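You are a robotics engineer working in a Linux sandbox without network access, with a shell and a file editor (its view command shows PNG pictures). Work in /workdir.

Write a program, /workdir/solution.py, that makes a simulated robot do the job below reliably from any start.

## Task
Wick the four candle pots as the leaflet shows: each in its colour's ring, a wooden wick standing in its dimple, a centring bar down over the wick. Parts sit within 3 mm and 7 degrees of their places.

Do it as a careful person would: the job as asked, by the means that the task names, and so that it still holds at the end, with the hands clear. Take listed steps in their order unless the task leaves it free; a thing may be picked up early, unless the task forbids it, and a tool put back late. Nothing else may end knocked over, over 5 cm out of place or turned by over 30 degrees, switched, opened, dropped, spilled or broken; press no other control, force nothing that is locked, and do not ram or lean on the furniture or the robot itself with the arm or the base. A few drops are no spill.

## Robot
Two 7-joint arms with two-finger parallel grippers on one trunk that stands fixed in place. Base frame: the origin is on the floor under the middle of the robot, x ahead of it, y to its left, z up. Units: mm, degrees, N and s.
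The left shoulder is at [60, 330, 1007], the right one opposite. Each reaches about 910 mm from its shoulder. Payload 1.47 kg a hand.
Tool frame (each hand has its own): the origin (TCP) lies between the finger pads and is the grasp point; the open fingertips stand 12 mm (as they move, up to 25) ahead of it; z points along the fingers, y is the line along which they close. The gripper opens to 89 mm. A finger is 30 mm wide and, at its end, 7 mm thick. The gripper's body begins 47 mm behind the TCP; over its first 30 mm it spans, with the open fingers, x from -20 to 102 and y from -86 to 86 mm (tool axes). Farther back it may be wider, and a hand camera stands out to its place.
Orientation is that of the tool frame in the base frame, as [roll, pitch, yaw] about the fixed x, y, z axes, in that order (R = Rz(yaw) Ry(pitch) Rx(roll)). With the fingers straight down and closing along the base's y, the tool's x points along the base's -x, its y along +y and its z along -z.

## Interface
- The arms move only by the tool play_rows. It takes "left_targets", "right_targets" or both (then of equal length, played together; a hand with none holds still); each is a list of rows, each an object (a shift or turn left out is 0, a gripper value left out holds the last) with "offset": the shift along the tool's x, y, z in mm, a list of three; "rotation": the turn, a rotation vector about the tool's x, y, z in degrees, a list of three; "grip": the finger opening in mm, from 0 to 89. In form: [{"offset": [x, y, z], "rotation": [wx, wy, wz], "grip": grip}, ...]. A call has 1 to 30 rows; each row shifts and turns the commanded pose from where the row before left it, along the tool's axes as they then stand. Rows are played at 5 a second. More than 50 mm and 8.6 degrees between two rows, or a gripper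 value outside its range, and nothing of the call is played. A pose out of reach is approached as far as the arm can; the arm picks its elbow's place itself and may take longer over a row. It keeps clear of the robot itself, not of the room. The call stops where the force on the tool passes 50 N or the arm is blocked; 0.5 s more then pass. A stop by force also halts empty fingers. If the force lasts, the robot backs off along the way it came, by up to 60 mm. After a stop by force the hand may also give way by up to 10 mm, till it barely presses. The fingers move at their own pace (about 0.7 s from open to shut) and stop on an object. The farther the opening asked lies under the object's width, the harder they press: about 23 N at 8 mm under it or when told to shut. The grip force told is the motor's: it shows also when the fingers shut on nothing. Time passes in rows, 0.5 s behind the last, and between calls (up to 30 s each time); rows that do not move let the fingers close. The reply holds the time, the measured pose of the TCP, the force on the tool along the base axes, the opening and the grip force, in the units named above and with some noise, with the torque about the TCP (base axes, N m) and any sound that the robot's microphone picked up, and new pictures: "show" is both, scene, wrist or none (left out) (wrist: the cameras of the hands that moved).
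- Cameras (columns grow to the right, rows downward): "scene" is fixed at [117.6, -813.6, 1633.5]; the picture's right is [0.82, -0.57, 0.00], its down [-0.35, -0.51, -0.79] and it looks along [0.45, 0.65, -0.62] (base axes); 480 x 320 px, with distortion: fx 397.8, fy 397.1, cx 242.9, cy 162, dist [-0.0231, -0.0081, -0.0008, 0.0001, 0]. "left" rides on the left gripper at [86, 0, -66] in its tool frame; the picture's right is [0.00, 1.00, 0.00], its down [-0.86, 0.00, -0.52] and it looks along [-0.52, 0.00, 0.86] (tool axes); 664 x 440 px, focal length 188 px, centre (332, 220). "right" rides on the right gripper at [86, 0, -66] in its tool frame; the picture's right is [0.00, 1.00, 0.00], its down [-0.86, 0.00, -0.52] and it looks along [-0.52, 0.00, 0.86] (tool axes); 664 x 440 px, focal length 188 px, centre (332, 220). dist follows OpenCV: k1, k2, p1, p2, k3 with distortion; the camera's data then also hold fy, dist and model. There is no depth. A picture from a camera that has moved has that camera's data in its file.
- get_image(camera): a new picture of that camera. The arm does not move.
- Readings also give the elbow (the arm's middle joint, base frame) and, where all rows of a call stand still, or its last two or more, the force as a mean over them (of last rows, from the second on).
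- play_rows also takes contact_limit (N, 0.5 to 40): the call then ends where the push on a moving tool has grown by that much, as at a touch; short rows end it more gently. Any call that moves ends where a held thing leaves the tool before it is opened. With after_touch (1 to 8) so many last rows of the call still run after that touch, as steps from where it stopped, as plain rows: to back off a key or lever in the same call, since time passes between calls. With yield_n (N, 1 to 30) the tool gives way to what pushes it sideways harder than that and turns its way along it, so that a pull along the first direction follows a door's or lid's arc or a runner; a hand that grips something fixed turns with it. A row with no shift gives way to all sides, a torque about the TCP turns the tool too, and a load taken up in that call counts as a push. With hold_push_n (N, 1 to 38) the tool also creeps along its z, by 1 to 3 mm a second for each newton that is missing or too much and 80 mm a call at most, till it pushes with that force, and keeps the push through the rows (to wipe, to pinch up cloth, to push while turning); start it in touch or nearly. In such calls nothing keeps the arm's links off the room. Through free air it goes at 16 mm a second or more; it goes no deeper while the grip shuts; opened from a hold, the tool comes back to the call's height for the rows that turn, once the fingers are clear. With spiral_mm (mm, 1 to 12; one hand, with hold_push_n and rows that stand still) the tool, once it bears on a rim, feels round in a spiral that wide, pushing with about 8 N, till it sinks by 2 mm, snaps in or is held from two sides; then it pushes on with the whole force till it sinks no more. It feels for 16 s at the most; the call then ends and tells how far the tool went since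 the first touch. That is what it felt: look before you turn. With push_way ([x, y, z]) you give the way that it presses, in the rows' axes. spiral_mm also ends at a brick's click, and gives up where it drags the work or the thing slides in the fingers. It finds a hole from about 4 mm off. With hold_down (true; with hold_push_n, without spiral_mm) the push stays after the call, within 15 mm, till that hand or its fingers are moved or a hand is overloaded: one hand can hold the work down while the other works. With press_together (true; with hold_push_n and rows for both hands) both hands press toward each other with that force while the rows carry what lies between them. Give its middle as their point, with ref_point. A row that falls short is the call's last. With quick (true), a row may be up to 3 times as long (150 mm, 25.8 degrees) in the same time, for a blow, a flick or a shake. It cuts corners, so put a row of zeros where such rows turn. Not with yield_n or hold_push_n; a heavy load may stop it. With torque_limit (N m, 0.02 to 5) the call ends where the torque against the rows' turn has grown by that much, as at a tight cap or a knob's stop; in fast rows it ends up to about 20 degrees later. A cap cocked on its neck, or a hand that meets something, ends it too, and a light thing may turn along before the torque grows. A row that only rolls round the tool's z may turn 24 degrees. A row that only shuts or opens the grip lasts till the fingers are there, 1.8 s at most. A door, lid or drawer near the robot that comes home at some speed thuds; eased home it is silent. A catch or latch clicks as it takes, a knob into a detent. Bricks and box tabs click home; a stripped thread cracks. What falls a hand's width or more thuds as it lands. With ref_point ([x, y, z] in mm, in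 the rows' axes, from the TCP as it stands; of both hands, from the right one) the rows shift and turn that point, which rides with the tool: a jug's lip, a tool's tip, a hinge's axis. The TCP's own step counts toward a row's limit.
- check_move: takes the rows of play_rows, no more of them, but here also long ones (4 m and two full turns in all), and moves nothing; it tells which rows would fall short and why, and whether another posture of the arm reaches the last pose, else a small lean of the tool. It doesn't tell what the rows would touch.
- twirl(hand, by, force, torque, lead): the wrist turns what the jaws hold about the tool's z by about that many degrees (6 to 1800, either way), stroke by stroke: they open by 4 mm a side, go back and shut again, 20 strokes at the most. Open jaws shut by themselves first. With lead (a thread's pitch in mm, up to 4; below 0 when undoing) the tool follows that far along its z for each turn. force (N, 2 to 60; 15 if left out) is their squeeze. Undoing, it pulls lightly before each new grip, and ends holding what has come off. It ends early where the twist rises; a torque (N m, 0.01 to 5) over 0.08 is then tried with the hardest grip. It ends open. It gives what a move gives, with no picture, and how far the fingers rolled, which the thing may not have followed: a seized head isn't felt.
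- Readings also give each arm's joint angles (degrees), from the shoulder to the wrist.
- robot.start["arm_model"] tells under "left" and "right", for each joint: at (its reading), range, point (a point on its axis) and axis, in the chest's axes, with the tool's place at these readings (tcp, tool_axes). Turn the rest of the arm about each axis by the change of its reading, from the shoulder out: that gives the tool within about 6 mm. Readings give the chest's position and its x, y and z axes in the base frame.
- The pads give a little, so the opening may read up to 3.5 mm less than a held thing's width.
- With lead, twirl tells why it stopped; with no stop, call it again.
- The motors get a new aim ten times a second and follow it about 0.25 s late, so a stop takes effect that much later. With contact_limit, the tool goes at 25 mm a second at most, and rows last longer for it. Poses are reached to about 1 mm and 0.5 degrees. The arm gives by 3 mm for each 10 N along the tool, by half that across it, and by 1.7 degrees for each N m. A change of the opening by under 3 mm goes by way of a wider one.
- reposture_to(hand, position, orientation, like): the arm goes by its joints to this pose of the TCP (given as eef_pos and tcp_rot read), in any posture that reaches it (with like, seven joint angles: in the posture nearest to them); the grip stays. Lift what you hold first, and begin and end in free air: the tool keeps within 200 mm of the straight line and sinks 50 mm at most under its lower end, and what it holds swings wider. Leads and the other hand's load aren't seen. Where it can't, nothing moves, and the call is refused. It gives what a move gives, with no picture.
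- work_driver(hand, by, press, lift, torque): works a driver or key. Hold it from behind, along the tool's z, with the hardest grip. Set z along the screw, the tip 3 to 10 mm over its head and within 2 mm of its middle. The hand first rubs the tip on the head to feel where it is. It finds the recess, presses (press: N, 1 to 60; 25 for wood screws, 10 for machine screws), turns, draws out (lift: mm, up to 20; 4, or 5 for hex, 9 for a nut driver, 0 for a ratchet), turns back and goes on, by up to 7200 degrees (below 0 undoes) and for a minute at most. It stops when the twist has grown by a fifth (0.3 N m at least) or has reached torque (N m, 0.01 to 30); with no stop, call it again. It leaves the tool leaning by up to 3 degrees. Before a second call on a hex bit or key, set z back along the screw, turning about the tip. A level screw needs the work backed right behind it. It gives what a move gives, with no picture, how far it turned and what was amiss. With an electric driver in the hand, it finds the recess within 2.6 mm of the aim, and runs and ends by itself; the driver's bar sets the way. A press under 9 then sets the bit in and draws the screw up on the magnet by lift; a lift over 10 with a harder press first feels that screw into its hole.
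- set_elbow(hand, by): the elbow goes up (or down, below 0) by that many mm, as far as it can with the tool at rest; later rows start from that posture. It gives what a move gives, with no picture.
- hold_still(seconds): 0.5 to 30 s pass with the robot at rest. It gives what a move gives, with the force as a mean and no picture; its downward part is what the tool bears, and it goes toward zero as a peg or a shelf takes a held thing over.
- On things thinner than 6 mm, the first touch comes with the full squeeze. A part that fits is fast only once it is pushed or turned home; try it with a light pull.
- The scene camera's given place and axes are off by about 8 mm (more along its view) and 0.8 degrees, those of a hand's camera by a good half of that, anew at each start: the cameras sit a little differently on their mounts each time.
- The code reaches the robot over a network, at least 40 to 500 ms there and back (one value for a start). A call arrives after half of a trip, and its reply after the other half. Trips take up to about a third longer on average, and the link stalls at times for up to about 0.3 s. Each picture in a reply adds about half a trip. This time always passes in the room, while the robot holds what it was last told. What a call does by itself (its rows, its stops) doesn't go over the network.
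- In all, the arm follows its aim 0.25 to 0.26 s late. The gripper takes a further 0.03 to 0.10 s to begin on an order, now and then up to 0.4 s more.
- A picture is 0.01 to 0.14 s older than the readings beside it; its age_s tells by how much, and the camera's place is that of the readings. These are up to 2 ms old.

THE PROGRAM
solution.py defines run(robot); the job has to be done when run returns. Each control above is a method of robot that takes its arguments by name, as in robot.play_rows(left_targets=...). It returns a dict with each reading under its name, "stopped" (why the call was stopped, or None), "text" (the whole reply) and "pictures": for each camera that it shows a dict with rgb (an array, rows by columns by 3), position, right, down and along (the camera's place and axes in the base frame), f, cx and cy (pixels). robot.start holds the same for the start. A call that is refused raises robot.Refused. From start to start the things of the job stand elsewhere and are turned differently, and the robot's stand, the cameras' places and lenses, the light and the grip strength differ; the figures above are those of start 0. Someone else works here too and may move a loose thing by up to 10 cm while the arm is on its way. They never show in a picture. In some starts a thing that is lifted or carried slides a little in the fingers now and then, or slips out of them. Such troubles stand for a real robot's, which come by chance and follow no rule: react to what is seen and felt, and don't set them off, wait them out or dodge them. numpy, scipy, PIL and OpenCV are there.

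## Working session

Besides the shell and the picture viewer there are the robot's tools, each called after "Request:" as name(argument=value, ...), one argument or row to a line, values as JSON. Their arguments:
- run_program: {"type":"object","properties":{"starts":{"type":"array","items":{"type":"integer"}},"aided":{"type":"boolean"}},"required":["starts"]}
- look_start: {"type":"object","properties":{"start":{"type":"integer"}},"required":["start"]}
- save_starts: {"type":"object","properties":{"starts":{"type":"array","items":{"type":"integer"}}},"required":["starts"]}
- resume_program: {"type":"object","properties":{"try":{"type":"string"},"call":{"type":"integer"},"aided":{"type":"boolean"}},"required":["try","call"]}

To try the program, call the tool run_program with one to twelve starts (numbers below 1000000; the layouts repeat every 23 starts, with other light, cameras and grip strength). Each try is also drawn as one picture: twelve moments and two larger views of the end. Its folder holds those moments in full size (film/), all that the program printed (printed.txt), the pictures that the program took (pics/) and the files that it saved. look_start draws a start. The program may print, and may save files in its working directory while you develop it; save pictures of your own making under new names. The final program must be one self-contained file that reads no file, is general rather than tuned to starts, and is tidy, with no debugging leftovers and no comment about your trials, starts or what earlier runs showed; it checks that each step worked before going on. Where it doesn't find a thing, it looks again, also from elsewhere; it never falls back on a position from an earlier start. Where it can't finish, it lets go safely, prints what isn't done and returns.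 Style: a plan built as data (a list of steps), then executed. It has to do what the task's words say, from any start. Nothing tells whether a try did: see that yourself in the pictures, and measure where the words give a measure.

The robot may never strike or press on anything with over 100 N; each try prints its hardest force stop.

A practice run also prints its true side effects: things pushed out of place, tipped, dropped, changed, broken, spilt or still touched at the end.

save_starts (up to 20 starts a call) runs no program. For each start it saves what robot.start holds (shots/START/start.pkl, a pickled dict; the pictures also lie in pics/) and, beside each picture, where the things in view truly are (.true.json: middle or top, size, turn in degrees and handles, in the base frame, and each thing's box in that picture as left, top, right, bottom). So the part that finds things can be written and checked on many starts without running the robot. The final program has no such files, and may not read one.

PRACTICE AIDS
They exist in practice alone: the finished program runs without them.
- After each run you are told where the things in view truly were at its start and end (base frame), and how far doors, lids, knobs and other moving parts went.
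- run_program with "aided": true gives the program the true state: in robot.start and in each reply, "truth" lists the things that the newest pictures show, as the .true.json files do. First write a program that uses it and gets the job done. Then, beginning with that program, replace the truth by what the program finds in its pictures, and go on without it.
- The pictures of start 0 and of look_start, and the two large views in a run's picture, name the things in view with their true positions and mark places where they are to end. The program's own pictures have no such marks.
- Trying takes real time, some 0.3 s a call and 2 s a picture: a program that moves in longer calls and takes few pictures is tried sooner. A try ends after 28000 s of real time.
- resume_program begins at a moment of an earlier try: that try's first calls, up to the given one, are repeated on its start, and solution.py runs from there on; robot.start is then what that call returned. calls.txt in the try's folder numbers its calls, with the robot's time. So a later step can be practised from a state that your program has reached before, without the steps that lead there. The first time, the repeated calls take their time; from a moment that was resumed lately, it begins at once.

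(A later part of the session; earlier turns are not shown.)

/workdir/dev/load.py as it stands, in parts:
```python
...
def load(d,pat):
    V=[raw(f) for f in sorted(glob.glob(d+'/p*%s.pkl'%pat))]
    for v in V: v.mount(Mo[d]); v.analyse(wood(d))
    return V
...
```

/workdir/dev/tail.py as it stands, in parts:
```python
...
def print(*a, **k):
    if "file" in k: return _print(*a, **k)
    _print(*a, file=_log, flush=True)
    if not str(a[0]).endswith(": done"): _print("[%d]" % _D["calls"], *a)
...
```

```bash
cd /workdir; sed -n 1,135p runs/009_start12/log.txt | cut -c1-190
```

```text
   #0 r t0.0 [ 351.6 -172.3 1164.9] h180 l0 w88.6 F [-0.5 -0.7 -0.3] st479    
   #0 l t0.0 [ 363.5  145.8 1218.2] h-180 l0 w88.8 F [ 0.   0.4 -0.2] st536    [60.5, 383.5, 1300.6]
   #1 l t2.4 [ 519.5  169.8 1470.1] h-180 l-60 w88.8 F [-0.4 -0.9  0. ] st581    [62.8, 363.0, 1300.4]
   #2 r t7.7 [ 540.5 -470.3 1100.6] h0 l30 w88.6 F [-0.2  0.   0.9] st417    
   #3 r t8.7 [ 540.5 -470.3 1100.2] h0 l30 w88.6 F [0.1 0.  0. ] st417    
   #4 r t10.4 [ 659.8 -419.3 1078.5] h-30 l35 w88.6 F [-0.1 -0.8  0.1] st475    
   #5 r t11.4 [ 660.  -419.6 1079.7] h-30 l35 w88.6 F [-0.3  0.1 -0.2] st476    
   #6 r t14.6 [ 541.1 -201.1 1090.1] h-0 l30 w88.6 F [0.7 0.9 0.7] st407    
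   #7 r t15.7 [ 541.1 -201.  1090.1] h-0 l30 w88.6 F [ 0.2  0.  -0.1] st407    
   #8 r t18.7 [ 599.3 -148.9 1049. ] h-55 l15 w88.6 F [-0.3 -0.3 -0.1] st552    
   #9 r t19.8 [ 599.3 -149.1 1049. ] h-55 l15 w88.6 F [ 0.1 -0.   0.2] st552    
   #10 r t22.3 [ 639.  -180.  1050.8] h10 l45 w88.6 F [-0.3  0.4 -0.1] st406    
   #11 r t23.3 [ 639.  -179.9 1050.5] h10 l45 w88.6 F [-0.2  0.2  0. ] st406    
   #12 r t25.9 [ 600.5 -180.2 1051.1] h70 l20 w88.6 F [-0.1  0.5  0.4] st513    
   #13 r t26.9 [ 600.6 -180.1 1050.8] h70 l20 w88.6 F [-0.3 -0.1 -0.1] st513    
   #14 r t29.2 [ 549.1   30.4 1079.5] h20 l30 w88.6 F [ 0.4  0.5 -0.4] st491    
   #15 r t30.2 [ 549.4   29.6 1079.4] h20 l30 w88.6 F [ 0.1 -0.2  0.2] st491    
   #16 r t31.5 [ 638.7   60.2 1059. ] h30 l40 w88.6 F [-0.7  0.8 -0.1] st520    
   #17 r t32.6 [ 639.4   59.7 1059. ] h30 l40 w88.6 F [0.  0.  0.1] st520    
   #18 r t34.0 [ 720.5   90.6 1050.5] h25 l42 w88.6 F [ 0.4 -0.6  0.4] st590    
   #19 r t35.1 [ 720.3   90.5 1050.7] h25 l42 w88.6 F [-0.1  0.1  0.1] st589    
     found rack [ 703.5 -162.8  910. ] tilt 0
     found pink pot [ 698.5 -394.7  910. ] tilt 0
     found wick [539.6 -48.9 910. ] tilt 0
     found wick [579.9  25.5 910. ] tilt 0
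     found wick [ 577.7 -156.3  910. ] tilt 0
     found wick [ 570.2 -206.6  910. ] tilt 0
     found bar [777.8  72.3 910. ] tilt 0
     found bar [619.4 137.3 910. ] tilt 0
     found bar [653.5 197.3 910. ] tilt 0
     found bar [562.3  88.2 910. ] tilt 0
     found yellow pot [ 622.7 -518.   910. ] tilt 0
     found green pot [ 719.3 -523.8  910. ] tilt 0
     found blue pot [ 562.9 -385.   910. ] tilt 0
survey: done
  choose pink pot [ 698.5 -394.7  910. ] tilt 0 right h10 l25 w56 m7.5 -> [673.7 -46.5 922. ] pink
   #20 r t65.8 [ 682.6 -397.1 1043.9] h10 l25 w70.7 F [-0.6  0.2 -0.3] st512    
   #21 r t66.8 [ 684.8 -397.7 1001.1] h10 l25 w70.7 F [ 0.8  0.9 -0.1] st496    
   #22 r t67.9 [ 684.5 -397.7 1001.5] h10 l25 w70.7 F [ 0.3 -0.2  0.1] st496    
     fit confirm pink 1 [ 688.5 -384.7  910. ] d [-10.  10.   0.] [0. 0. 0.] e0.04 c0.21
  the pink pot is not where it was
   #23 r t69.3 [ 684.6 -397.7 1001.5] h10 l25 w79.0 F [ 0.1  0.1 -0. ] st496    
   #24 r t70.3 [ 685.3 -398.3 1043.4] h10 l25 w79.0 F [-0.3  0.3  0.6] st514    
   #25 r t72.3 [ 646.3 -465.  1045.8] h15 l30 w88.7 F [ 0.3  0.1 -0.4] st480    
   #26 r t74.1 [ 645.8 -466.  1044.7] h15 l30 w88.7 F [0.  0.1 0.1] st480    
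   #27 r t76.0 [ 668.5 -403.3 1046.6] h15 l30 w88.7 F [ 0.8 -0.3 -0.2] st486    
   #28 r t77.8 [ 669.7 -402.2 1045.7] h15 l30 w88.7 F [-0.  -0.1 -0.1] st486    
   #29 r t79.2 [ 616.1 -358.7 1046.1] h15 l30 w88.7 F [-0.4  1.   0.2] st432    
   #30 r t80.2 [ 616.4 -359.  1045.8] h15 l30 w88.7 F [ 0.3 -0.1  0.1] st433    
     fit identify pink 3 [ 640.8 -371.3  909.6] d [-0.3  0.1 -0.4] [0.  1.  1.9] e0.67 c1.00
     fit identify pink 3 [ 642.2 -371.6  961. ] d [-0.  0.  1.] [1.1 1.8 1.1] e0.58 c0.96
     fit identify pink 3 [ 641.4 -371.4  970.1] d [-0.9  1.4 -7.9] [ 0.9 -0.8 -8.3] e0.44 c0.97
     fit identify pink 3 [ 649.5 -342.3  943.2] d [ 2.9  2.8 -0.8] [ 8.7 -8.4 10. ] e0.34 c0.99
     fit identify pink 3 [ 653.4 -350.9  931.4] d [ 7.3 -7.5 -8. ] [-0.7 -5.8 -2.8] e0.37 c0.87
     found pink pot [ 641.7 -371.4  910. ] tilt 0
  choose pink pot [ 641.7 -371.4  910. ] tilt 0 right h0 l25 w56 m7.3 -> [673.7 -46.5 922. ] pink
   #31 r t87.7 [ 627.4 -371.3 1044.3] h-0 l25 w70.5 F [-0.1  0.7 -0.5] st458    
   #32 r t88.7 [ 627.  -371.3 1000. ] h-0 l25 w70.5 F [-0.5 -0.6  0.5] st436    
   #33 r t89.8 [ 627.1 -371.4  999.9] h-0 l25 w70.5 F [-0.  -0.1 -0.1] st436    
     fit confirm pink 1 [ 641.8 -371.4  910. ] d [0.1 0.  0. ] [0. 0. 0.] e0.63 c1.00
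   #34 r t90.9 [ 637.8 -371.5  987.3] h-0 l25 w70.5 F [ 0.2  0.3 -0.4] st442    
   #35 r t93.4 [ 637.9 -371.5  954.6] h-0 l25 w70.5 F [-0.1  0.3 -0.3] st429    
   #36 r t94.4 [ 638.1 -371.4  955.1] h-0 l25 w70.5 F [-0.3 -0.1  0.2] st430    
     fit confirm pink 1 [ 642.1 -371.2  910. ] d [0.3 0.2 0. ] [0. 0. 0.] e0.53 c0.96
   #37 r t96.0 [ 638.1 -371.4  955. ] h-0 l25 w55.6 F [-0.   0.1  0. ] st430    
   #38 r t97.1 [ 638.4 -371.7  974.2] h-0 l25 w55.6 F [-0.7  0.  -0.6] st437  heldErr [-0.1 -0.4 -0.2] tilt 0  
   #39 r t98.0 [ 638.4 -372.   984.2] h-0 l25 w55.6 F [ 0.5 -0.3 -0.8] st440  heldErr [-0.1 -0.1  0.8] tilt 0  
   #40 r t101.2 [669.9 -46.3 983.6] h10 l25 w54.7 F [-1.   0.6 -1.5] st530  heldErr [-0.6 -0.3 -0.6] tilt 0  
   #41 r t102.2 [669.9 -46.1 983.2] h10 l25 w54.7 F [-0.2  0.1 -0.7] st530  heldErr [-0.6  0.5 -0.2] tilt 0  
     fit check_hold pink 1 [673.6 -45.6 938.2] d [-0. -0.  0.] [0. 0. 0.] e0.46 c1.00
     fit check_hold pink 1 [674.  -45.3 937.5] d [-0.2  0.3 -0.8] [ 0.2 -1.  -0. ] e0.54 c1.00
  the pink pot slid in the fingers
   #42 r t103.4 [670.5 -47.3 985.2] h10 l24 w54.7 F [ 0.1 -0.5 -1.6] st535  heldErr [-0.7 -0.6  0.6] tilt 1  
   #43 r t104.5 [670.4 -47.4 985.3] h10 l24 w54.7 F [ 0.2 -0.2 -0.7] st534  heldErr [-0.6 -0.5  0.5] tilt 1  
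     fit check_hold pink 1 [673.8 -46.4 939.5] d [0.2 0.  0. ] [0. 0. 0.] e0.52 c1.00
     fit check_hold pink 1 [673.7 -46.4 939. ] d [-0.   0.  -0.5] [ 0.  -0.1  0. ] e0.54 c1.00
     fit confirm rack 1 [ 703.8 -162.5  910. ] d [0.3 0.3 0. ] [0. 0. 0.] e0.58 c0.99
   #44 r t105.6 [670.4 -47.4 984.9] h10 l24 w54.7 F [ 0.1 -0.3 -1.4] st535  heldErr [-0.8 -0.5 -0.1] tilt 1  
   #45 r t106.7 [669.8 -48.3 978.5] h10 l24 w54.7 F [-0.3 -0.4 -1.4] st532  heldErr [-0.2 -0.6  0.3] tilt 1  
   #46 r t107.5 [670.5 -47.2 979.2] h10 l24 w54.7 F [-0.9 -0.6 -1.3] st533  heldErr [-0.9 -0.7  0.6] tilt 1  
   #47 r t109.3 [671.3 -47.  967.7] h10 l24 w54.7 F [-0.3 -0.5  0.1] st530 stopped in row 5 (right hand): the force on the tool changed by as much as was asked; the  heldErr [-0.7  0.1  0.1]
   #48 r t110.6 [670.8 -47.9 967.7] h10 l24 w63.3 F [-0.   0.2  0.1] st529    
   #49 r t111.4 [670.3 -48.  978.5] h10 l24 w63.3 F [-0.1 -0.5 -0.1] st532    
   #50 r t112.3 [670.6 -46.5 996.9] h10 l24 w63.3 F [-0.5  0.5 -0.2] st539    
   #51 r t113.3 [670.7 -46.7 997.3] h10 l24 w63.3 F [-0.1 -0.1 -0.2] st539    
   #52 r t114.5 [ 671.  -47. 1045.] h10 l24 w63.3 F [0.5 0.2 0. ] st558    
   #53 r t115.6 [ 613.4  -31.  1045.9] h15 l30 w88.4 F [0.1 0.1 0.4] st494    
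   #54 r t116.7 [ 613.3  -31.  1046. ] h15 l30 w88.4 F [ 0.2 -0.3  0. ] st494    
     fit misfit pink 2 [674.3 -46.4 921.4] d [ 0.2  0.1 -0.6] [-0.1 -0.6 -0. ] e0.52 c1.00
     found pink pot [674.3 -46.4 921.4] tilt 1
seat pot pink: done
  choose yellow pot [ 622.7 -518.   910. ] tilt 0 right h10 l25 w56 m7.5 -> [ 693.6 -124.   922. ] yellow
   #55 r t121.4 [ 608.1 -520.1 1047.5] h10 l25 w70.3 F [-0.5 -0.4  0.5] st482    
   #56 r t122.5 [ 609.1 -520.3 1000.1] h10 l25 w70.3 F [-0.4  0.7  0. ] st462    
   #57 r t123.5 [ 609.  -520.4  999.6] h10 l25 w70.3 F [0.  0.4 0. ] st462    
     fit confirm yellow 1 [ 622.7 -518.4  910. ] d [-0.  -0.4  0. ] [0. 0. 0.] e0.62 c1.00
   #58 r t124.5 [ 618.8 -519.1  987.4] h10 l25 w70.3 F [-0.2 -1.2  0.2] st465    
   #59 r t127.0 [ 619.1 -519.   953.9] h10 l25 w70.3 F [0.4 0.2 0.7] st454    
   #60 r t128.0 [ 619.2 -518.9  954. ] h10 l25 w70.3 F [-0.2 -0.1 -0.1] st454    
     fit confirm yellow 1 [ 623.3 -517.9  910. ] d [0.6 0.5 0. ] [0. 0. 0.] e0.58 c0.99
   #61 r t129.6 [ 619.1 -518.8  954. ] h10 l25 w55.3 F [-0.1  0.2  0. ] st454    
   #62 r t130.7 [ 619.  -518.8  973.6] h10 l25 w55.3 F [-0.5  0.1 -0.2] st460  heldErr [0.4 0.2 0.4] tilt 0  
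   #63 r t131.6 [ 619.4 -518.8  994.2] h10 l25 w55.3 F [ 0.6 -0.1 -0.8] st469  heldErr [ 0.1  0.2 -0.2] tilt 0  
   #64 r t134.6 [ 690.5 -127.8  996.6] h40 l25 w54.5 F [-0.1 -0.3 -1.4] st529  heldErr [-0.4 -0.5 -3.6] tilt 0  
   #65 r t135.5 [ 690.5 -125.3  982.6] h40 l25 w54.5 F [-0.3 -0.1 -1.1] st527  heldErr [-0.3 -0.9 -3.6] tilt 1  
   #66 r t136.5 [ 690.5 -125.6  982.3] h40 l25 w54.5 F [-0.2  0.1 -1. ] st527  heldErr [-0.3 -0.6 -3.3] tilt 1  
     fit check_hold yellow 1 [ 693.4 -123.4  938.3] d [0.1 0.1 0. ] [0. 0. 0.] e0.35 c0.99
     fit check_hold yellow 1 [ 692.8 -123.7  933.8] d [-0.6 -0.4 -4.5] [ 0.3 -0.3 -0. ] e0.53 c0.99
  the yellow pot slid in the fingers
   #67 r t137.8 [ 690.5 -125.4 1006.3] h40 l25 w54.5 F [-0.3  0.2 -0.7] st535  heldErr [0.3 0.5 0.2] tilt 1  
   #68 r t140.0 [ 691.3 -124.  1005.8] h-20 l24 w54.5 F [ 0.2  0.2 -0.9] st553  heldErr [ 0.1 -0.2  0.8] tilt 1  
   #69 r t141.0 [ 690.8 -121.8  987.6] h-20 l24 w54.5 F [-0.6  0.1  0. ] st548  heldErr [-0.3 -0.3  1. ] tilt 1  
   #70 r t142.0 [ 690.9 -121.8  987.8] h-20 l24 w54.5 F [ 0.2  0.1 -1.1] st548  heldErr [-0.4 -0.3  0.8] tilt 1  
     fit check_hold yellow 1 [ 693.5 -122.8  939.2] d [ 0.2 -0.1  0. ] [0. 0. 0.] e0.62 c0.98
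     fit check_hold yellow 1 [ 693.1 -122.8  938.7] d [-0.1 -0.1 -0.5] [ 0.   0.1 -0. ] e0.64 c0.98
     fit confirm rack 1 [ 703.8 -162.6  910. ] d [0.3 0.2 0. ] [ 0.  0. -0.] e0.56 c0.95
   #71 r t143.3 [ 690.8 -123.4  987.4] h-20 l25 w54.5 F [ 0.  -0.1 -1.4] st544  heldErr [0.2 0.3 0.1] tilt 0  
   #72 r t144.3 [ 690.7 -123.   981.5] h-20 l24 w54.5 F [ 0.6  0.3 -0.2] st544  heldErr [-0.5 -0.2  1.1] tilt 1  
   #73 r t145.2 [ 690.7 -123.1  981.8] h-20 l24 w54.5 F [-0.3 -0.1  0.1] st545  heldErr [-0.4  0.1  0.8] tilt 1  
   #74 r t147.0 [ 691.2 -123.   970.5] h-20 l24 w54.5 F [-0.1 -0.1 -0.2] st542 stopped in row 5 (right hand): the force on the tool changed by as much as was asked; the  heldErr [ 0.1 -0.   
   #75 r t148.2 [ 691.2 -123.   970.5] h-20 l24 w63.6 F [ 0.3 -0.   0.3] st542    
   #76 r t149.1 [ 690.2 -123.6  982.2] h-20 l24 w63.6 F [0.3 1.3 0.5] st545    
   #77 r t150.1 [ 690.5 -122.9 1000.4] h-20 l25 w63.6 F [-0.9 -0.4 -0.3] st549    
   #78 r t151.1 [ 690.6 -123.  1000.5] h-20 l25 w63.6 F [ 0.3 -0.2  0. ] st549    
   #79 r t152.3 [ 690.7 -123.2 1045.6] h-20 l25 w63.6 F [-0.3  0.5 -0.5] st567    
   #80 r t153.9 [ 632.7 -109.8 1044.2] h15 l30 w88.3 F [-0.4  0.4  0.1] st475    
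   #81 r t155.0 [ 633.1 -109.5 1044.7] h15 l30 w88.3 F [ 0.   0.2 -0.1] st476    
     fit misfit yellow 2 [ 695.1 -123.2  921.7] d [ 0.1  0.1 -0.4] [ 1.3 -2.6 -0. ] e0.54 c1.00
     found yellow pot [ 695.1 -123.2  921.7] tilt 3
seat pot yellow: done
  choose green pot [ 719.3 -523.8  910. ] tilt 0 right h10 l25 w56 m7.5 -> [ 713.4 -201.5  922. ] green
   #82 r t159.1 [ 706.3 -525.7 1044.9] h10 l25 w70.4 F [ 0.1 -0.2 -0.2] st566    
   #83 r t160.1 [ 705.1 -526.5 1000.5] h10 l25 w70.4 F [-0.1  0.3  0.4] st546    
   #84 r t161.2 [ 705.1 -526.4 1000.6] h10 l25 w70.4 F [ 0.2 -0.1  0. ] st546    
     fit confirm green 1 [ 719.8 -524.2  910. ] d [ 0.5 -0.4  0. ] [0. 0. 0.] e0.59 c1.00
```

```bash
cd /workdir && grep -n -B4 -A1 "fell short" runs/009_start12/log.txt | cut -c1-170 | sed -n 1,40p; grep -B4 -A1 "fell short" runs/009_start16/log.txt | cut -c1-170; cat runs/009_start12/calls.txt | sed -n 270,276p | cut -c1-600
```

```text
400-     found wick [ 733.  -279.4  928.6] tilt 0
401-seat wick blue: done
402-  choose bar [777.8  72.3 910. ] tilt 0 right h7 l40 w20 m5.5 -> [673.5 -46.  967. ] pink
403-   #274 r t418.6 [ 750.9   29.7 1044.5] h8 l38 w37.4 F [-0.1  0.8 -0.4] st604   ['right hand out of reach, approached as far as the arm can: row 9 (row 9: joint 1 at 
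404:  the right arm fell short: None
405-   #275 r t419.9 [ 751.4   29.2 1044.3] h8 l39 w45.4 F [ 0.1 -0.2 -0.2] st605    
406-   #276 r t420.7 [ 751.2   29.3 1045.1] h8 l39 w45.4 F [ 0.6  0.3 -0.1] st605    
407-  choose bar [777.8  72.3 910. ] tilt 0 right h7 l40 w20 m4.5 -> [673.5 -46.  967. ] pink
408-   #277 r t422.1 [ 751.3   29.2 1045.1] h8 l39 w37.6 F [ 0.5 -0.2  0. ] st605   ['right hand out of reach, approached as far as the arm can: row 1 (row 1: joint 1 at 
409:  the right arm fell short: None
410-   #278 r t423.3 [ 751.3   29.2 1045.1] h8 l39 w45.3 F [-0.1 -0.2 -0.1] st605    
--
423-     fit confirm bar 1 [778.1  72.3 910. ] d [0.3 0.  0. ] [ 0.   0.  -0.2] e0.46 c0.91
424-   #289 r t436.4 [765.4  70.9 940.4] h7 l55 w19.9 F [0.  0.2 0.1] st578    
425-   #290 r t437.4 [765.7  70.8 959.7] h7 l55 w19.9 F [0.3 0.1 0.2] st579  heldErr [-0.1 -0.3  0.7] tilt 0  
426-   #291 r t438.7 [ 765.8   68.5 1031.3] h7 l55 w19.9 F [ 0.4 -0.7 -0.7] st588  heldErr [-0.2 -0.1  1.1] tilt 0 ['right hand out of reach, approached as far as the arm
427:  the right arm fell short: None
428-   #292 r t441.0 [ 537.5   -7.3 1015.1] h15 l55 w19.9 F [0.7 0.3 0.2] st353  heldErr [-1.8 -0.9 -2.8] tilt 2  
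--
544-     found bar [ 693.2 -123.9  967.6] tilt 0
545-seat bar yellow: done
546-  choose bar [619.4 137.3 910. ] tilt 0 right h-1 l25 w20 m7.3 -> [ 713.6 -201.5  967. ] green
547-   #381 r t557.5 [ 615.    72.3 1044.8] h3 l26 w37.7 F [ 0.6 -0.3  0.1] st574   ['right hand out of reach, approached as far as the arm can: row 6 (row 6: joint 1 at 
548:  the right arm fell short: None
549-   #382 r t558.8 [ 614.8   72.4 1044.9] h3 l26 w45.6 F [0.  0.1 0.3] st574    
550-   #383 r t559.6 [ 614.4   72.1 1044.5] h3 l26 w45.6 F [-0.4  0.3  0.1] st574    
551-  choose bar [619.4 137.3 910. ] tilt 0 right h-1 l25 w20 m6.3 -> [ 713.6 -201.5  967. ] green
552-   #384 r t560.8 [ 614.8   72.5 1044.8] h3 l26 w37.8 F [ 0.2  0.5 -0.4] st574   ['right hand out of reach, approached as far as the arm can: row 1 (row 1: joint 1 at 
553:  the right arm fell short: None
554-   #385 r t562.1 [ 614.8   72.6 1044.8] h3 l26 w45.5 F [-0.1  0.1  0. ] st574    
555-   #386 r t562.9 [ 614.8   72.6 1044.8] h3 l26 w45.5 F [-1.1  0.   0.3] st574    
556-  choose bar [619.4 137.3 910. ] tilt 0 right h-1 l35 w20 m6.1 -> [ 713.6 -201.5  967. ] green
557-   #387 r t564.1 [ 614.5   72.6 1045.4] h3 l26 w37.9 F [0.4 0.4 0. ] st575   ['right hand out of reach, approached as far as the arm can: row 1 (row 1: joint 1 at its
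558:  the right arm fell short: None
559-   #388 r t565.3 [ 614.7   72.4 1045.4] h3 l26 w45.6 F [ 0.  -0.1 -0. ] st575    
560-   #389 r t566.2 [ 614.7   72.4 1045.4] h3 l26 w45.6 F [-0.2  0.1  0.1] st575    
561-  choose bar [619.4 137.3 910. ] tilt 0 right h-1 l25 w20 m5.3 -> [ 713.6 -201.5  967. ] green
562-   #390 r t568.1 [ 614.7   72.4 1045.4] h3 l26 w37.6 F [-0.4  0.6 -0.1] st575   ['right hand out of reach, approached as far as the arm can: row 1 (row 1: joint 1 at 
563:  the right arm fell short: None
564-   #391 r t569.3 [ 614.7   72.4 1045.4] h3 l26 w45.7 F [-0.1 -0.1  0.1] st575    
     found blue pot [ 556.1 -316.4  910. ] tilt 0
survey: done
  choose pink pot [ 744.1 -393.   910. ] tilt 0 right h10 l25 w56 m7.5 -> [715.5 -38.9 922. ] pink
   #20 r t65.5 [ 731.8 -391.6 1038.6] h10 l25 w70.9 F [-0.1 -0.1  0.2] st552    
  the right arm fell short: None
   #21 r t67.4 [ 731.4 -392.2 1038.5] h10 l25 w78.6 F [ 0.2 -0.1 -0.1] st552    
270 411.8 s play_rows
271 412.8 s play_rows
272 414.2 s play_rows
273 415.3 s play_rows
274 418.6 s play_rows
275 419.9 s play_rows
276 420.7 s play_rows
```

```bash
cd /workdir && grep -h "out of reach" runs/009*/log.txt | sed 's/.*st[0-9]* //' | cut -c1-420 | sort | uniq -c | sort -rn | head -12; python - <<'E'
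import pickle
s=pickle.load(open('shots/12/start.pkl','rb'))
import pprint
pprint.pprint(s['arm_model']['right']); pprint.pprint(s['arm_model']['left']); print(s['chest position'], s['right_joint angles'])
E
cat dev/reach.py | head -60
```

```text
      5   ['right hand out of reach, approached as far as the arm can: row 1 (row 1: joint 1 at its end (1 is at the shoulder); short by 27.0 mm and 3.0 degrees)'] 
      1  heldErr [-0.2 -0.1  1.1] tilt 0 ['right hand out of reach, approached as far as the arm can: row 3 (row 3: joint 1 at its end (1 is at the shoulder); short by 6.0 mm and 0.0 degrees)'] 
      1   ['right hand out of reach, approached as far as the arm can: row 9 (row 9: joint 1 at its end (1 is at the shoulder); short by 9.0 mm and 0.0 degrees)'] 
      1   ['right hand out of reach, approached as far as the arm can: row 6 (row 6: joint 1 at its end (1 is at the shoulder); short by 31.0 mm and 2.0 degrees)'] 
      1   ['right hand out of reach, approached as far as the arm can: row 1 (row 1: joint 1 at its end (1 is at the shoulder); short by 33.0 mm and 2.0 degrees)'] 
      1   ['right hand out of reach, approached as far as the arm can: row 1 (row 1: joint 1 at its end (1 is at the shoulder); short by 32.0 mm and 5.0 degrees)'] 
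      1   ['right hand out of reach, approached as far as the arm can: row 1 (row 1: joint 1 at its end (1 is at the shoulder); short by 32.0 mm and 2.0 degrees)'] 
      1   ['right hand out of reach, approached as far as the arm can: row 1 (row 1: joint 1 at its end (1 is at the shoulder); short by 31.0 mm and 5.0 degrees)'] 
      1   ['right hand out of reach, approached as far as the arm can: row 1 (row 1: joint 1 at its end (1 is at the shoulder); short by 28.0 mm and 3.0 degrees)'] 
      1   ['right hand out of reach, approached as far as the arm can: row 1 (row 1: joint 1 at its end (1 is at the shoulder); short by 27.0 mm and 2.0 degrees)'] 
      1   ['right hand out of reach, approached as far as the arm can: row 1 (row 1: joint 1 at its end (1 is at the shoulder); short by 26.0 mm and 4.0 degrees)'] 
      1   ['right hand out of reach, approached as far as the arm can: row 1 (row 1: joint 1 at its end (1 is at the shoulder); short by 26.0 mm and 2.0 degrees)'] 
{'at': [65.68, -28.63, -24.98, 107.78, -11.8, 98.37, -138.29],
 'axis': [[0.0, 0.0, 1.0],
          [-0.9112, 0.4119, 0.0],
          [-0.1974, -0.4366, 0.8777],
          [-0.6733, 0.7112, 0.2024],
          [0.7388, 0.658, 0.1456],
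          [-0.6651, 0.7467, 0.0],
          [0.0, 0.0, -1.0]],
 'point': [[60.0, -330.0, 0.0],
           [60.0, -330.0, 0.0],
           [2.2, -457.9, 257.2],
           [39.6, -429.0, 280.0],
           [294.9, -222.8, 404.9],
           [294.9, -222.8, 404.9],
           [351.7, -172.3, 307.9]],
 'range': [[-175.0, 175.0],
           [-116.0, 118.0],
           [-175.0, 175.0],
           [-3.0, 181.0],
           [-175.0, 175.0],
           [-95.0, 178.0],
           [-175.0, 175.0]],
 'slides': [False, False, False, False, False, False, False],
 'tcp': [351.7, -172.3, 158.1],
 'tool_axes': [[-1.0, 0.0003, 0.0], [0.0003, 1.0, 0.0], [0.0, 0.0, -1.0]]}
{'at': [66.13, -18.83, -25.26, 91.5, -8.21, 105.5, -140.16],
 'axis': [[0.0, 0.0, -1.0],
          [0.9145, 0.4047, 0.0],
          [0.1306, -0.2952, -0.9465],
          [0.6635, 0.7354, -0.1378],
          [-0.7398, 0.6176, -0.267],
          [0.6408, 0.7677, -0.0001],
          [0.0003, -0.0001, 1.0]],
 'point': [[60.0, 330.0, 0.0],
           [60.0, 330.0, 0.0],
           [21.7, 416.5, 277.3],
           [60.4, 384.5, 292.6],
           [305.2, 194.6, 458.0],
           [305.2, 194.6, 458.0],
           [363.5, 145.9, 361.0]],
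 'range': [[-175.0, 175.0],
           [-116.0, 118.0],
           [-175.0, 175.0],
           [-3.0, 181.0],
           [-175.0, 175.0],
           [-95.0, 178.0],
           [-175.0, 175.0]],
 'slides': [False, False, False, False, False, False, False],
 'tcp': [363.4, 145.9, 211.2],
 'tool_axes': [[-1.0, 0.0002, 0.0003],
               [0.0002, 1.0, 0.0],
               [-0.0003, 0.0001, -1.0]]}
[-0.1, -0.1, 1007.0] [65.7, -28.6, -25.0, 107.8, -11.8, 98.4, -138.3]
import json, numpy as np
S={'L':np.array([60,330,1007.]),'R':np.array([60,-330,1007.])}
def dist(h,p,z):
    d=np.array(p)-247*z-S[h]; a=d@z; r=np.linalg.norm(d-a*z); return np.hypot(a,r-76)
def layout(s):
    T={}
    for c in ('scene','right','left'):
        for t in json.load(open(f'/workdir/shots/{s}/pics/000_{c}.true.json'))['things']:
            T[(t['name'],tuple(t['centre']))]=t
    return list(T.values())
def zdir(head,lean):
    h,l=np.radians([head,lean]); return np.array([np.cos(h)*np.sin(l),np.sin(h)*np.sin(l),-np.cos(l)])
if __name__=='__main__':
  for s in range(23):
    T=layout(s); rack=[t for t in T if 'rack' in t['name']][0]
    a=np.radians(rack['yaw']); u=np.array([np.cos(a),np.sin(a)]); n=np.array([-u[1],u[0]])
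    out=''
    for k in range(4):
        c=np.array(rack['centre'][:2])+u*(k-1.5)*80+n*6
        for h,head in (('R',rack['yaw']+180),('R',rack['yaw']),('L',rack['yaw'])):
            ds=[]
            for l in range(0,55,5):
                z=zdir(head,l); hd=np.array([np.cos(np.radians(head)),np.sin(np.radians(head)),0])
                tip=np.array([*c,998.])-hd*10
                ds.append(dist(h,tip-20*z,z))
            ok=[l for l,d in zip(range(0,55,5),ds) if d<643]
            out+=f' {h}{"+" if head>0 else "-"}{min(ok) if ok else "x%d"%min(ds):<4}'
        out+=' |'
    print(s,rack['yaw'],out)
    out=''
    for t in T:
        if 'bar' in t['name']:
            out+=str(t['centre'][:2])
            for h in 'RL':
                ok=[l for l in range(0,55,5) if dist(h,np.array([*t['centre'][:2],940.])-20*zdir(t['yaw'],l),zdir(t['yaw'],l))<643]
                out+=f' {h}{min(ok) if ok else "x"}'
    print('     ',out)
```

```bash
cd /workdir && grep -h "fit confirm rack" runs/009*/log.txt | awk '{print $(NF-1), $NF}' | sort | uniq -c | awk '{printf "%s %s:%s  ", $2,$3,$1} END{print ""}' | cut -c1-2500; echo; grep -B3 "rack is not where" runs/009_start15/log.txt | cut -c1-170 | head -20; grep -B3 "rack has shifted" runs/009_start16/log.txt | cut -c1-170
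```

```text
e0.17 c0.00:1  e0.17 c0.08:1  e0.18 c0.08:1  e0.19 c0.57:1  e0.20 c0.56:1  e0.20 c0.57:1  e0.20 c0.61:1  e0.22 c0.04:1  e0.25 c0.60:1  e0.26 c0.61:1  e0.28 c0.81:1  e0.28 c0.83:1  e0.29 c0.55:1  e0.29 c0.78:1  e0.29 c0.80:3  e0.29 c0.81:1  e0.29 c0.82:1  e0.29 c0.83:1  e0.30 c0.09:1  e0.30 c0.50:1  e0.30 c0.70:2  e0.30 c0.77:2  e0.30 c0.78:1  e0.30 c0.81:1  e0.30 c0.82:1  e0.30 c0.83:1  e0.30 c0.84:3  e0.31 c0.63:1  e0.31 c0.75:1  e0.31 c0.79:1  e0.31 c0.81:1  e0.31 c0.83:2  e0.32 c0.63:1  e0.32 c0.67:1  e0.32 c0.80:1  e0.32 c0.81:1  e0.33 c0.77:2  e0.33 c0.82:1  e0.33 c0.85:1  e0.33 c0.86:1  e0.34 c0.47:1  e0.34 c0.53:1  e0.34 c0.54:1  e0.34 c0.69:1  e0.34 c0.79:1  e0.34 c0.82:1  e0.34 c0.84:1  e0.34 c0.88:1  e0.35 c0.26:1  e0.35 c0.83:1  e0.35 c0.85:2  e0.35 c0.86:1  e0.35 c0.89:1  e0.36 c0.24:1  e0.36 c0.38:1  e0.36 c0.73:1  e0.36 c0.88:1  e0.37 c0.70:1  e0.37 c0.89:2  e0.37 c0.91:1  e0.37 c0.93:1  e0.39 c0.22:1  e0.39 c0.77:1  e0.39 c0.92:1  e0.39 c0.93:1  e0.40 c0.59:1  e0.40 c0.75:1  e0.40 c0.93:1  e0.42 c0.62:1  e0.43 c0.97:1  e0.48 c0.98:1  e0.49 c0.99:1  e0.49 c1.00:1  e0.50 c0.89:1  e0.50 c0.92:1  e0.54 c0.98:1  e0.56 c0.95:1  e0.57 c0.95:1  e0.57 c0.96:1  e0.57 c0.98:1  e0.58 c0.99:1  e0.59 c0.97:1  e0.60 c1.00:1  

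     fit check_hold blue 1 [ 732.8 -265.7  939. ] d [0.7 0.6 0. ] [0. 0. 0.] e0.48 c1.00
     fit check_hold blue 1 [ 733.  -265.3  936. ] d [-1.1 -0.8 -3.1] [ 3.1 -3.6  0. ] e0.52 c1.00
     fit confirm rack 1 [ 721.9 -147.3  910. ] d [ 0.4 -0.6  0. ] [ 0.  0. -0.] e0.29 c0.83
  the rack is not where it was
--
     fit check_hold blue 1 [ 731.5 -266.1  940.3] d [-0.1 -0.1  0. ] [0. 0. 0.] e0.49 c1.00
     fit check_hold blue 1 [ 731.6 -266.2  939.8] d [-0.3 -0.4 -0.5] [ 0.3 -0.6 -0. ] e0.52 c1.00
     fit confirm rack 1 [ 721.9 -147.2  910. ] d [ 0.2 -0.5  0. ] [ 0.   0.  -0.2] e0.29 c0.80
  the rack is not where it was
--
     fit check_hold bar 1 [ 709.8  -27.6 1003.7] d [ 0.  -0.5  0. ] [0. 0. 0.] e0.54 c0.95
     fit check_hold bar 1 [ 709.9  -27.6 1005.4] d [ 0.1 -0.4  1.7] [-0.2 -0.  -0. ] e0.56 c0.94
     fit confirm rack 1 [ 718.6 -148.2  910. ] d [-3.2 -1.6  0. ] [ 0.   0.  -1.1] e0.17 c0.08
  the rack is not where it was
--
     fit check_hold bar 1 [ 734.  -267.2 1003. ] d [-0.  -0.1  0. ] [0. 0. 0.] e0.56 c1.00
     fit check_hold bar 1 [ 734.  -267.  1003.6] d [0.  0.1 0.6] [-0.  0.  0.] e0.57 c1.00
     fit confirm rack 1 [ 721.9 -146.8  910. ] d [ 0.1 -0.1  0. ] [ 0.   0.  -0.1] e0.29 c0.55
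  the rack is not where it was
     fit check_hold bar 1 [ 715.2  -40.2 1004.3] d [0.  0.1 0. ] [0. 0. 0.] e0.52 c0.90
     fit check_hold bar 1 [ 715.   -40.1 1004.1] d [-0.1  0.3 -0.2] [-0.8  0.2 -0. ] e0.56 c0.92
     fit confirm rack 1 [ 694.2 -157.8  910. ] d [ 3.1 -1.5  0. ] [0.  0.  1.1] e0.35 c0.26
  the rack has shifted
```

```bash
cd /workdir && grep -B12 -A3 "hand met" runs/009_start16/log.txt | cut -c1-160; echo ------; grep -h -B3 "slid in" runs/009*/log.txt | grep -v "^--" | awk 'NR%4==1{match($0,/heldErr.*tilt [0-9]+/); a=substr($0,RSTART,RLENGTH)} NR%4==2{b=$(NF-1)} NR%4==3{match($0,/ d .*/); c=substr($0,RSTART,RLENGTH); k=$3} NR%4==0{print k, a, "|", b, c}'
```

```text
   #230 r t322.3 [ 606.  -260.2 1045.1] h15 l30 w88.9 F [-0.2  0.  -0.2] st421    
     fit misfit wick 2 [ 665.2 -273.3  927.9] d [-0.6  0.7  0.9] [0.4 0.1 0. ] e0.39 c0.32
     found wick [ 665.2 -273.3  927.9] tilt 0
seat wick blue: done
  choose bar [761.1  89.3 910. ] tilt 0 right h-5 l50 w20 m1.3 -> [715.  -39.5 967. ] pink
   #231 r t326.5 [ 740.6   89.3 1046. ] h-5 l50 w37.7 F [ 1.5 -0.4  0.7] st615    
   #232 r t328.2 [741.2  93.8 985.6] h-5 l50 w37.7 F [ 0.  -0.4  0.4] st605    
   #233 r t329.2 [741.2  93.8 985.8] h-5 l50 w37.7 F [-0.  -0.1  0.1] st605    
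     fit confirm bar 1 [761.8  89.3 910. ] d [0.7 0.1 0. ] [ 0.   0.  -0.4] e0.60 c0.95
   #234 r t330.2 [751.1  89.8 972. ] h-5 l50 w37.7 F [ 0.5 -0.3  0.6] st610    
   #235 r t331.0 [751.9  90.6 971.8] h-5 l50 w37.7 F [ 0.2 -0.4 -0.1] st611    
   #236 r t332.6 [751.5  89.8 962.2] h-5 l50 w37.7 F [-0.1 -0.6  0.5] st608 stopped in row 5 (right hand): the force on the tool changed by as much as was asked
  the hand met something on the way to the bar
   #237 r t333.8 [751.8  89.1 962. ] h-5 l50 w45.2 F [-0.5 -1.5  0.1] st607    
   #238 r t335.1 [ 752.1   88.7 1045.7] h-5 l50 w45.7 F [ 0.3 -1.  -0.1] st623    
   #239 r t336.4 [ 708.9   20.3 1045.1] h15 l30 w88.9 F [-0.7  0.2  1. ] st592    
------
pink heldErr [-0.6  0.5 -0.2] tilt 0 | e0.46  d [-0.2  0.3 -0.8] [ 0.2 -1.  -0. ] e0.54 c1.00
yellow heldErr [-0.3 -0.6 -3.3] tilt 1 | e0.35  d [-0.6 -0.4 -4.5] [ 0.3 -0.3 -0. ] e0.53 c0.99
green heldErr [ 0.3 -0.3 -0.2] tilt 1 | e0.49  d [-0.1  0.4 -0.9] [ 0. -0. -0.] e0.56 c0.89
blue heldErr [-1.4 -1.3 -1.3] tilt 0 | e0.43  d [-1.  -0.9 -1.7] [ 0.7 -0.6 -0. ] e0.60 c1.00
bar heldErr [-2.   0.2 -2.5] tilt 2 | e0.43  d [-2.  -0.4  0.6] [-1.2  4.5  0. ] e0.53 c0.89
yellow heldErr [1.  0.5 0.2] tilt 0 | e0.49  d [ 0.6  0.2 -0.9] [ 0.4 -1.1  0. ] e0.57 c0.99
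green heldErr [-0.1 -0.5  0.1] tilt 0 | e0.51  d [ 0.1  0.3 -1.2] [ 0.2 -1.  -0. ] e0.62 c0.97
blue heldErr [-0.6  0.1 -0.5] tilt 0 | e0.46  d [-0.4  0.  -1.4] [ 0.2 -1.3 -0. ] e0.59 c1.00
bar heldErr [ 0.2  0.2 -0.4] tilt 0 | e0.49  d [-0.6  0.2 -2. ] [ 0.5 -2.1 -0. ] e0.58 c0.91
bar heldErr [ 0.4 -0.   0.4] tilt 0 | e0.47  d [-0.1  0.7  0.4] [-1.5  0.3 -0. ] e0.54 c0.92
bar heldErr [-0.3  0.6  0.2] tilt 1 | e0.42  d [-0.3  0.3  0.1] [-1.2  0.3 -0. ] e0.49 c0.75
bar heldErr [-2.3 -0.5 -2.7] tilt 3 | e0.21  d [-2.2 -0.4 -3.9] [-0.7  2.4  0. ] e0.58 c0.93
bar heldErr [-0.4  0.4  1.2] tilt 0 | e0.45  d [-0.1  0.8  2.3] [-0.3  0.1 -0. ] e0.57 c0.87
bar heldErr [0.4 1.3 0.1] tilt 0 | e0.54  d [0.1 1.3 1.9] [ 0.9 -0.2  0. ] e0.60 c0.98
blue heldErr [-0.6  0.3 -5.2] tilt 0 | e0.31  d [-2.  -1.  -8.2] [ 2.2 -3.8 -0. ] e0.51 c1.00
blue heldErr [ 0.6 -0.4 -0. ] tilt 5 | e0.38  d [ 0.8  0.4 -0.4] [-1.7  4.7 -0. ] e0.50 c1.00
blue heldErr [ 0.2  0.2 -2.8] tilt 0 | e0.33  d [2.  0.4 0.2] [ 0.8 -4.4  0. ] e0.48 c1.00
blue heldErr [-2.6 -0.9 -2. ] tilt 4 | e0.48  d [-2.1 -0.4 -2.2] [-0.8  4.5 -0. ] e0.53 c1.00
blue heldErr [ 0.2  0.1 -0.4] tilt 0 | e0.42  d [ 0.6  0.5 -1.2] [ 0.  -0.1  0. ] e0.53 c1.00
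bar heldErr [ 1.   0.5 -1. ] tilt 2 | e0.42  d [ 0.1 -0.1 -2.2] [ 1.1 -4.  -0. ] e0.53 c0.56
bar heldErr [ 0.   0.3 -0.2] tilt 0 | e0.42  d [-0.2 -0.3 -1.3] [-2.7 -0.2 -0. ] e0.49 c0.96
bar heldErr [0.7 0.1 0.8] tilt 3 | e0.45  d [-0.8 -0.3 -1.2] [ 0.4 -1.7 -0. ] e0.54 c0.86
bar heldErr [ 0.1 -0.4  0.3] tilt 0 | e0.39  d [-0.4  0.6 -1.1] [0.6 0.1 0. ] e0.47 c0.82
bar heldErr [ 0.1 -0.1 -0.4] tilt 0 | e0.38  d [-0.4  0.1 -1.2] [ 2.4  0.2 -0. ] e0.52 c0.84
bar heldErr [-0.3  0.1 -7.7] tilt 0 | e0.34  d [-0.2  0.  -8.2] [-0.5  1.7 -0. ] e0.51 c1.00
bar heldErr [-0.7 -0.6 -1. ] tilt 3 | e0.39  d [-0.7 -0.1 -2.1] [ 0.5 -1.8 -0. ] e0.50 c0.99
bar heldErr [-0.2 -0.7 -0.1] tilt 0 | e0.49  d [-0.  -0.5 -0.6] [-1.5 -0.8 -0. ] e0.55 c0.90
bar heldErr [ 0.  -0.5  0.1] tilt 2 | e0.54  d [ 0.2 -0.8 -0.1] [2.2 1.1 0. ] e0.63 c0.90
```

```bash
cd /workdir && grep -n "relay\|choose bar\|bar is not\|seat bar" runs/009_start4/log.txt | cut -c1-150 | head -20; awk '/#40[1-9] |#41[0-9] |#42[0-9] /' runs/009_start4/log.txt | cut -c1-160
```

```text
542:  choose bar [669.8  82.2 910. ] tilt 0 right h-18 l30 w20 m6.5 -> [657.5 -37.7 967. ] pink
579:seat bar pink: done
580:  choose bar [768.7  62.2 910. ] tilt 0 right h58 l40 w74 m1.9 -> [550. -80. 910.] None
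629:  choose bar [549.8 -80.  910. ] tilt 0 right h-75 l25 w20 m6.2 -> [ 663.5 -117.1  967. ] yellow
729:  choose bar [550.5 -78.5 910. ] tilt 0 right h15 l25 w20 m7.4 -> [ 663.7 -117.1  967. ] yellow
763:seat bar yellow: done
764:  choose bar [570.6  70.5 910. ] tilt 0 right h10 l25 w20 m7.5 -> [ 671.1 -197.6  967. ] green
774:  the bar is not where it was
789:  choose bar [664.9  61.5 910. ] tilt 0 right h13 l55 w20 m-0.6 -> [ 671.1 -197.6  967. ] green
902:  choose bar [649.4  69.1 910. ] tilt 0 right h15 l50 w20 m3.4 -> [ 671.1 -197.7  967. ] green
1024:  choose bar [649.3  69.1 910. ] tilt 0 right h15 l50 w20 m2.4 -> [ 671.2 -197.7  967. ] green
1143:  choose bar [649.6  69.3 910. ] tilt 0 right h15 l50 w20 m1.4 -> [ 671.2 -197.8  967. ] green
1252:  choose bar [649.3  71.  910. ] tilt 0 right h16 l15 w20 m3.2 -> [ 671.1 -198.   967. ] green
1290:seat bar green: done
1291:  choose bar [598.8 192.5 910. ] tilt 0 right h-7 l35 w20 m6.0 -> [ 677.4 -278.2  967. ] blue
1592:seat bar blue: NOT done
1628:Not done: seat bar blue, inspect
   #401 r t552.0 [ 597.6  -22.4 1045.4] h15 l30 w88.7 F [ 0.1  0.1 -0.2] st485    
   #402 r t555.0 [ 763.8   53.4 1043.6] h59 l40 w88.7 F [0.3 0.5 1.1] st633    
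   #403 r t555.9 [763.3  55.7 981.8] h59 l40 w88.7 F [0.2 0.3 0.5] st618    
   #404 r t556.9 [763.3  55.7 981.4] h59 l40 w88.7 F [-0.1  0.  -0.1] st618    
   #405 r t557.9 [768.6  61.7 967. ] h59 l40 w88.7 F [ 0.8  0.8 -0.4] st621    
   #406 r t558.7 [768.5  61.8 968.1] h59 l40 w88.7 F [0.2 0.  0.5] st623    
   #407 r t559.4 [769.   62.9 968.1] h59 l40 w88.7 F [ 0.1  0.1 -0.9] st623    
   #408 r t560.2 [769.1  62.8 967.7] h59 l40 w88.7 F [0.  0.7 0.6] st622    
   #409 r t562.5 [768.2  62.5 935.9] h59 l40 w88.7 F [-0.2  0.1  1. ] st617    
   #410 r t563.5 [768.2  62.5 936. ] h59 l40 w88.7 F [-0.1  0.1 -0.3] st617    
   #411 r t564.8 [768.2  62.4 935.9] h59 l40 w74.3 F [ 0.1 -0.3 -0.1] st618    
   #412 r t565.7 [768.5  62.1 954.8] h59 l40 w74.3 F [ 0.3  0.  -0.4] st621  heldErr [-0.4 -0.2  1.1] tilt 3  
   #413 r t567.2 [ 769.8   61.5 1035.6] h59 l40 w74.3 F [-0.9 -0.1  0.1] st639  heldErr [0.3 0.4 1.3] tilt 3  
   #414 r t569.3 [ 548.4  -79.2 1033.8] h15 l40 w74.3 F [-0.1  0.4 -1.1] st376  heldErr [ 0.6  0.3 -0.9] tilt 2  
   #415 r t570.5 [550.6 -79.7 951. ] h15 l40 w74.3 F [ 0.2 -0.2  0.9] st348  heldErr [ 0.5  0.6 -1.1] tilt 2  
   #416 r t571.5 [550.1 -79.6 950.9] h15 l40 w74.3 F [-0.1  0.1  0.1] st348  heldErr [ 1.   0.5 -1. ] tilt 2  
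   #417 r t572.5 [551.3 -79.6 953.7] h15 l36 w74.3 F [ 0.4 -0.1 -0.8] st363  heldErr [0.7 0.  1.4] tilt 2  
   #418 r t573.5 [551.2 -79.7 953.5] h15 l36 w74.3 F [0.1 0.4 0.3] st363  heldErr [0.8 0.1 1.6] tilt 2  
   #419 r t574.6 [550.7 -79.  952.3] h15 l36 w74.3 F [ 0.   0.8 -0.6] st363  heldErr [0.3 0.4 1.8] tilt 2  
   #420 r t575.3 [550.8 -80.  953.9] h15 l36 w74.3 F [-0.4  0.5 -0.4] st363  heldErr [0.2 0.4 1.2] tilt 2  
   #421 r t576.3 [550.9 -79.6 947.4] h15 l36 w74.3 F [-0.4 -1.  -0.3] st361  heldErr [ 0.1 -0.   1.7] tilt 2  
   #422 r t577.0 [551.8 -80.2 946.1] h15 l36 w74.3 F [ 0.   0.  -0.5] st362  heldErr [0.2 0.6 1. ] tilt 2  
   #423 r t577.8 [550.7 -79.2 947.7] h15 l36 w74.3 F [-0.7 -0.4 -0.5] st361  heldErr [0.3 0.6 1.4] tilt 2  
   #424 r t578.6 [550.8 -79.  947.7] h15 l36 w74.3 F [ 0.2 -0.5 -0.2] st362  heldErr [ 0.1 -0.4  1.4] tilt 2  
   #425 r t579.3 [551.1 -80.2 947.1] h15 l36 w74.3 F [-0.5  0.5 -0.7] st361  heldErr [-0.1  0.6  1. ] tilt 2  
   #426 r t580.8 [551.3 -79.4 937.2] h15 l36 w74.3 F [-0.4 -0.2  0.5] st359 stopped in row 4 (right hand): the force on the tool changed by as much as was asked
   #427 r t581.9 [551.3 -79.4 937.2] h15 l36 w82.2 F [ 0.  -0.2  0.3] st359    
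   #428 r t582.7 [550.4 -79.8 949.1] h15 l36 w82.2 F [-0.3 -0.1 -0.4] st361    
   #429 r t583.5 [550.4 -80.1 967.4] h16 l36 w82.2 F [ 0.5 -0.2 -0.8] st366    
```

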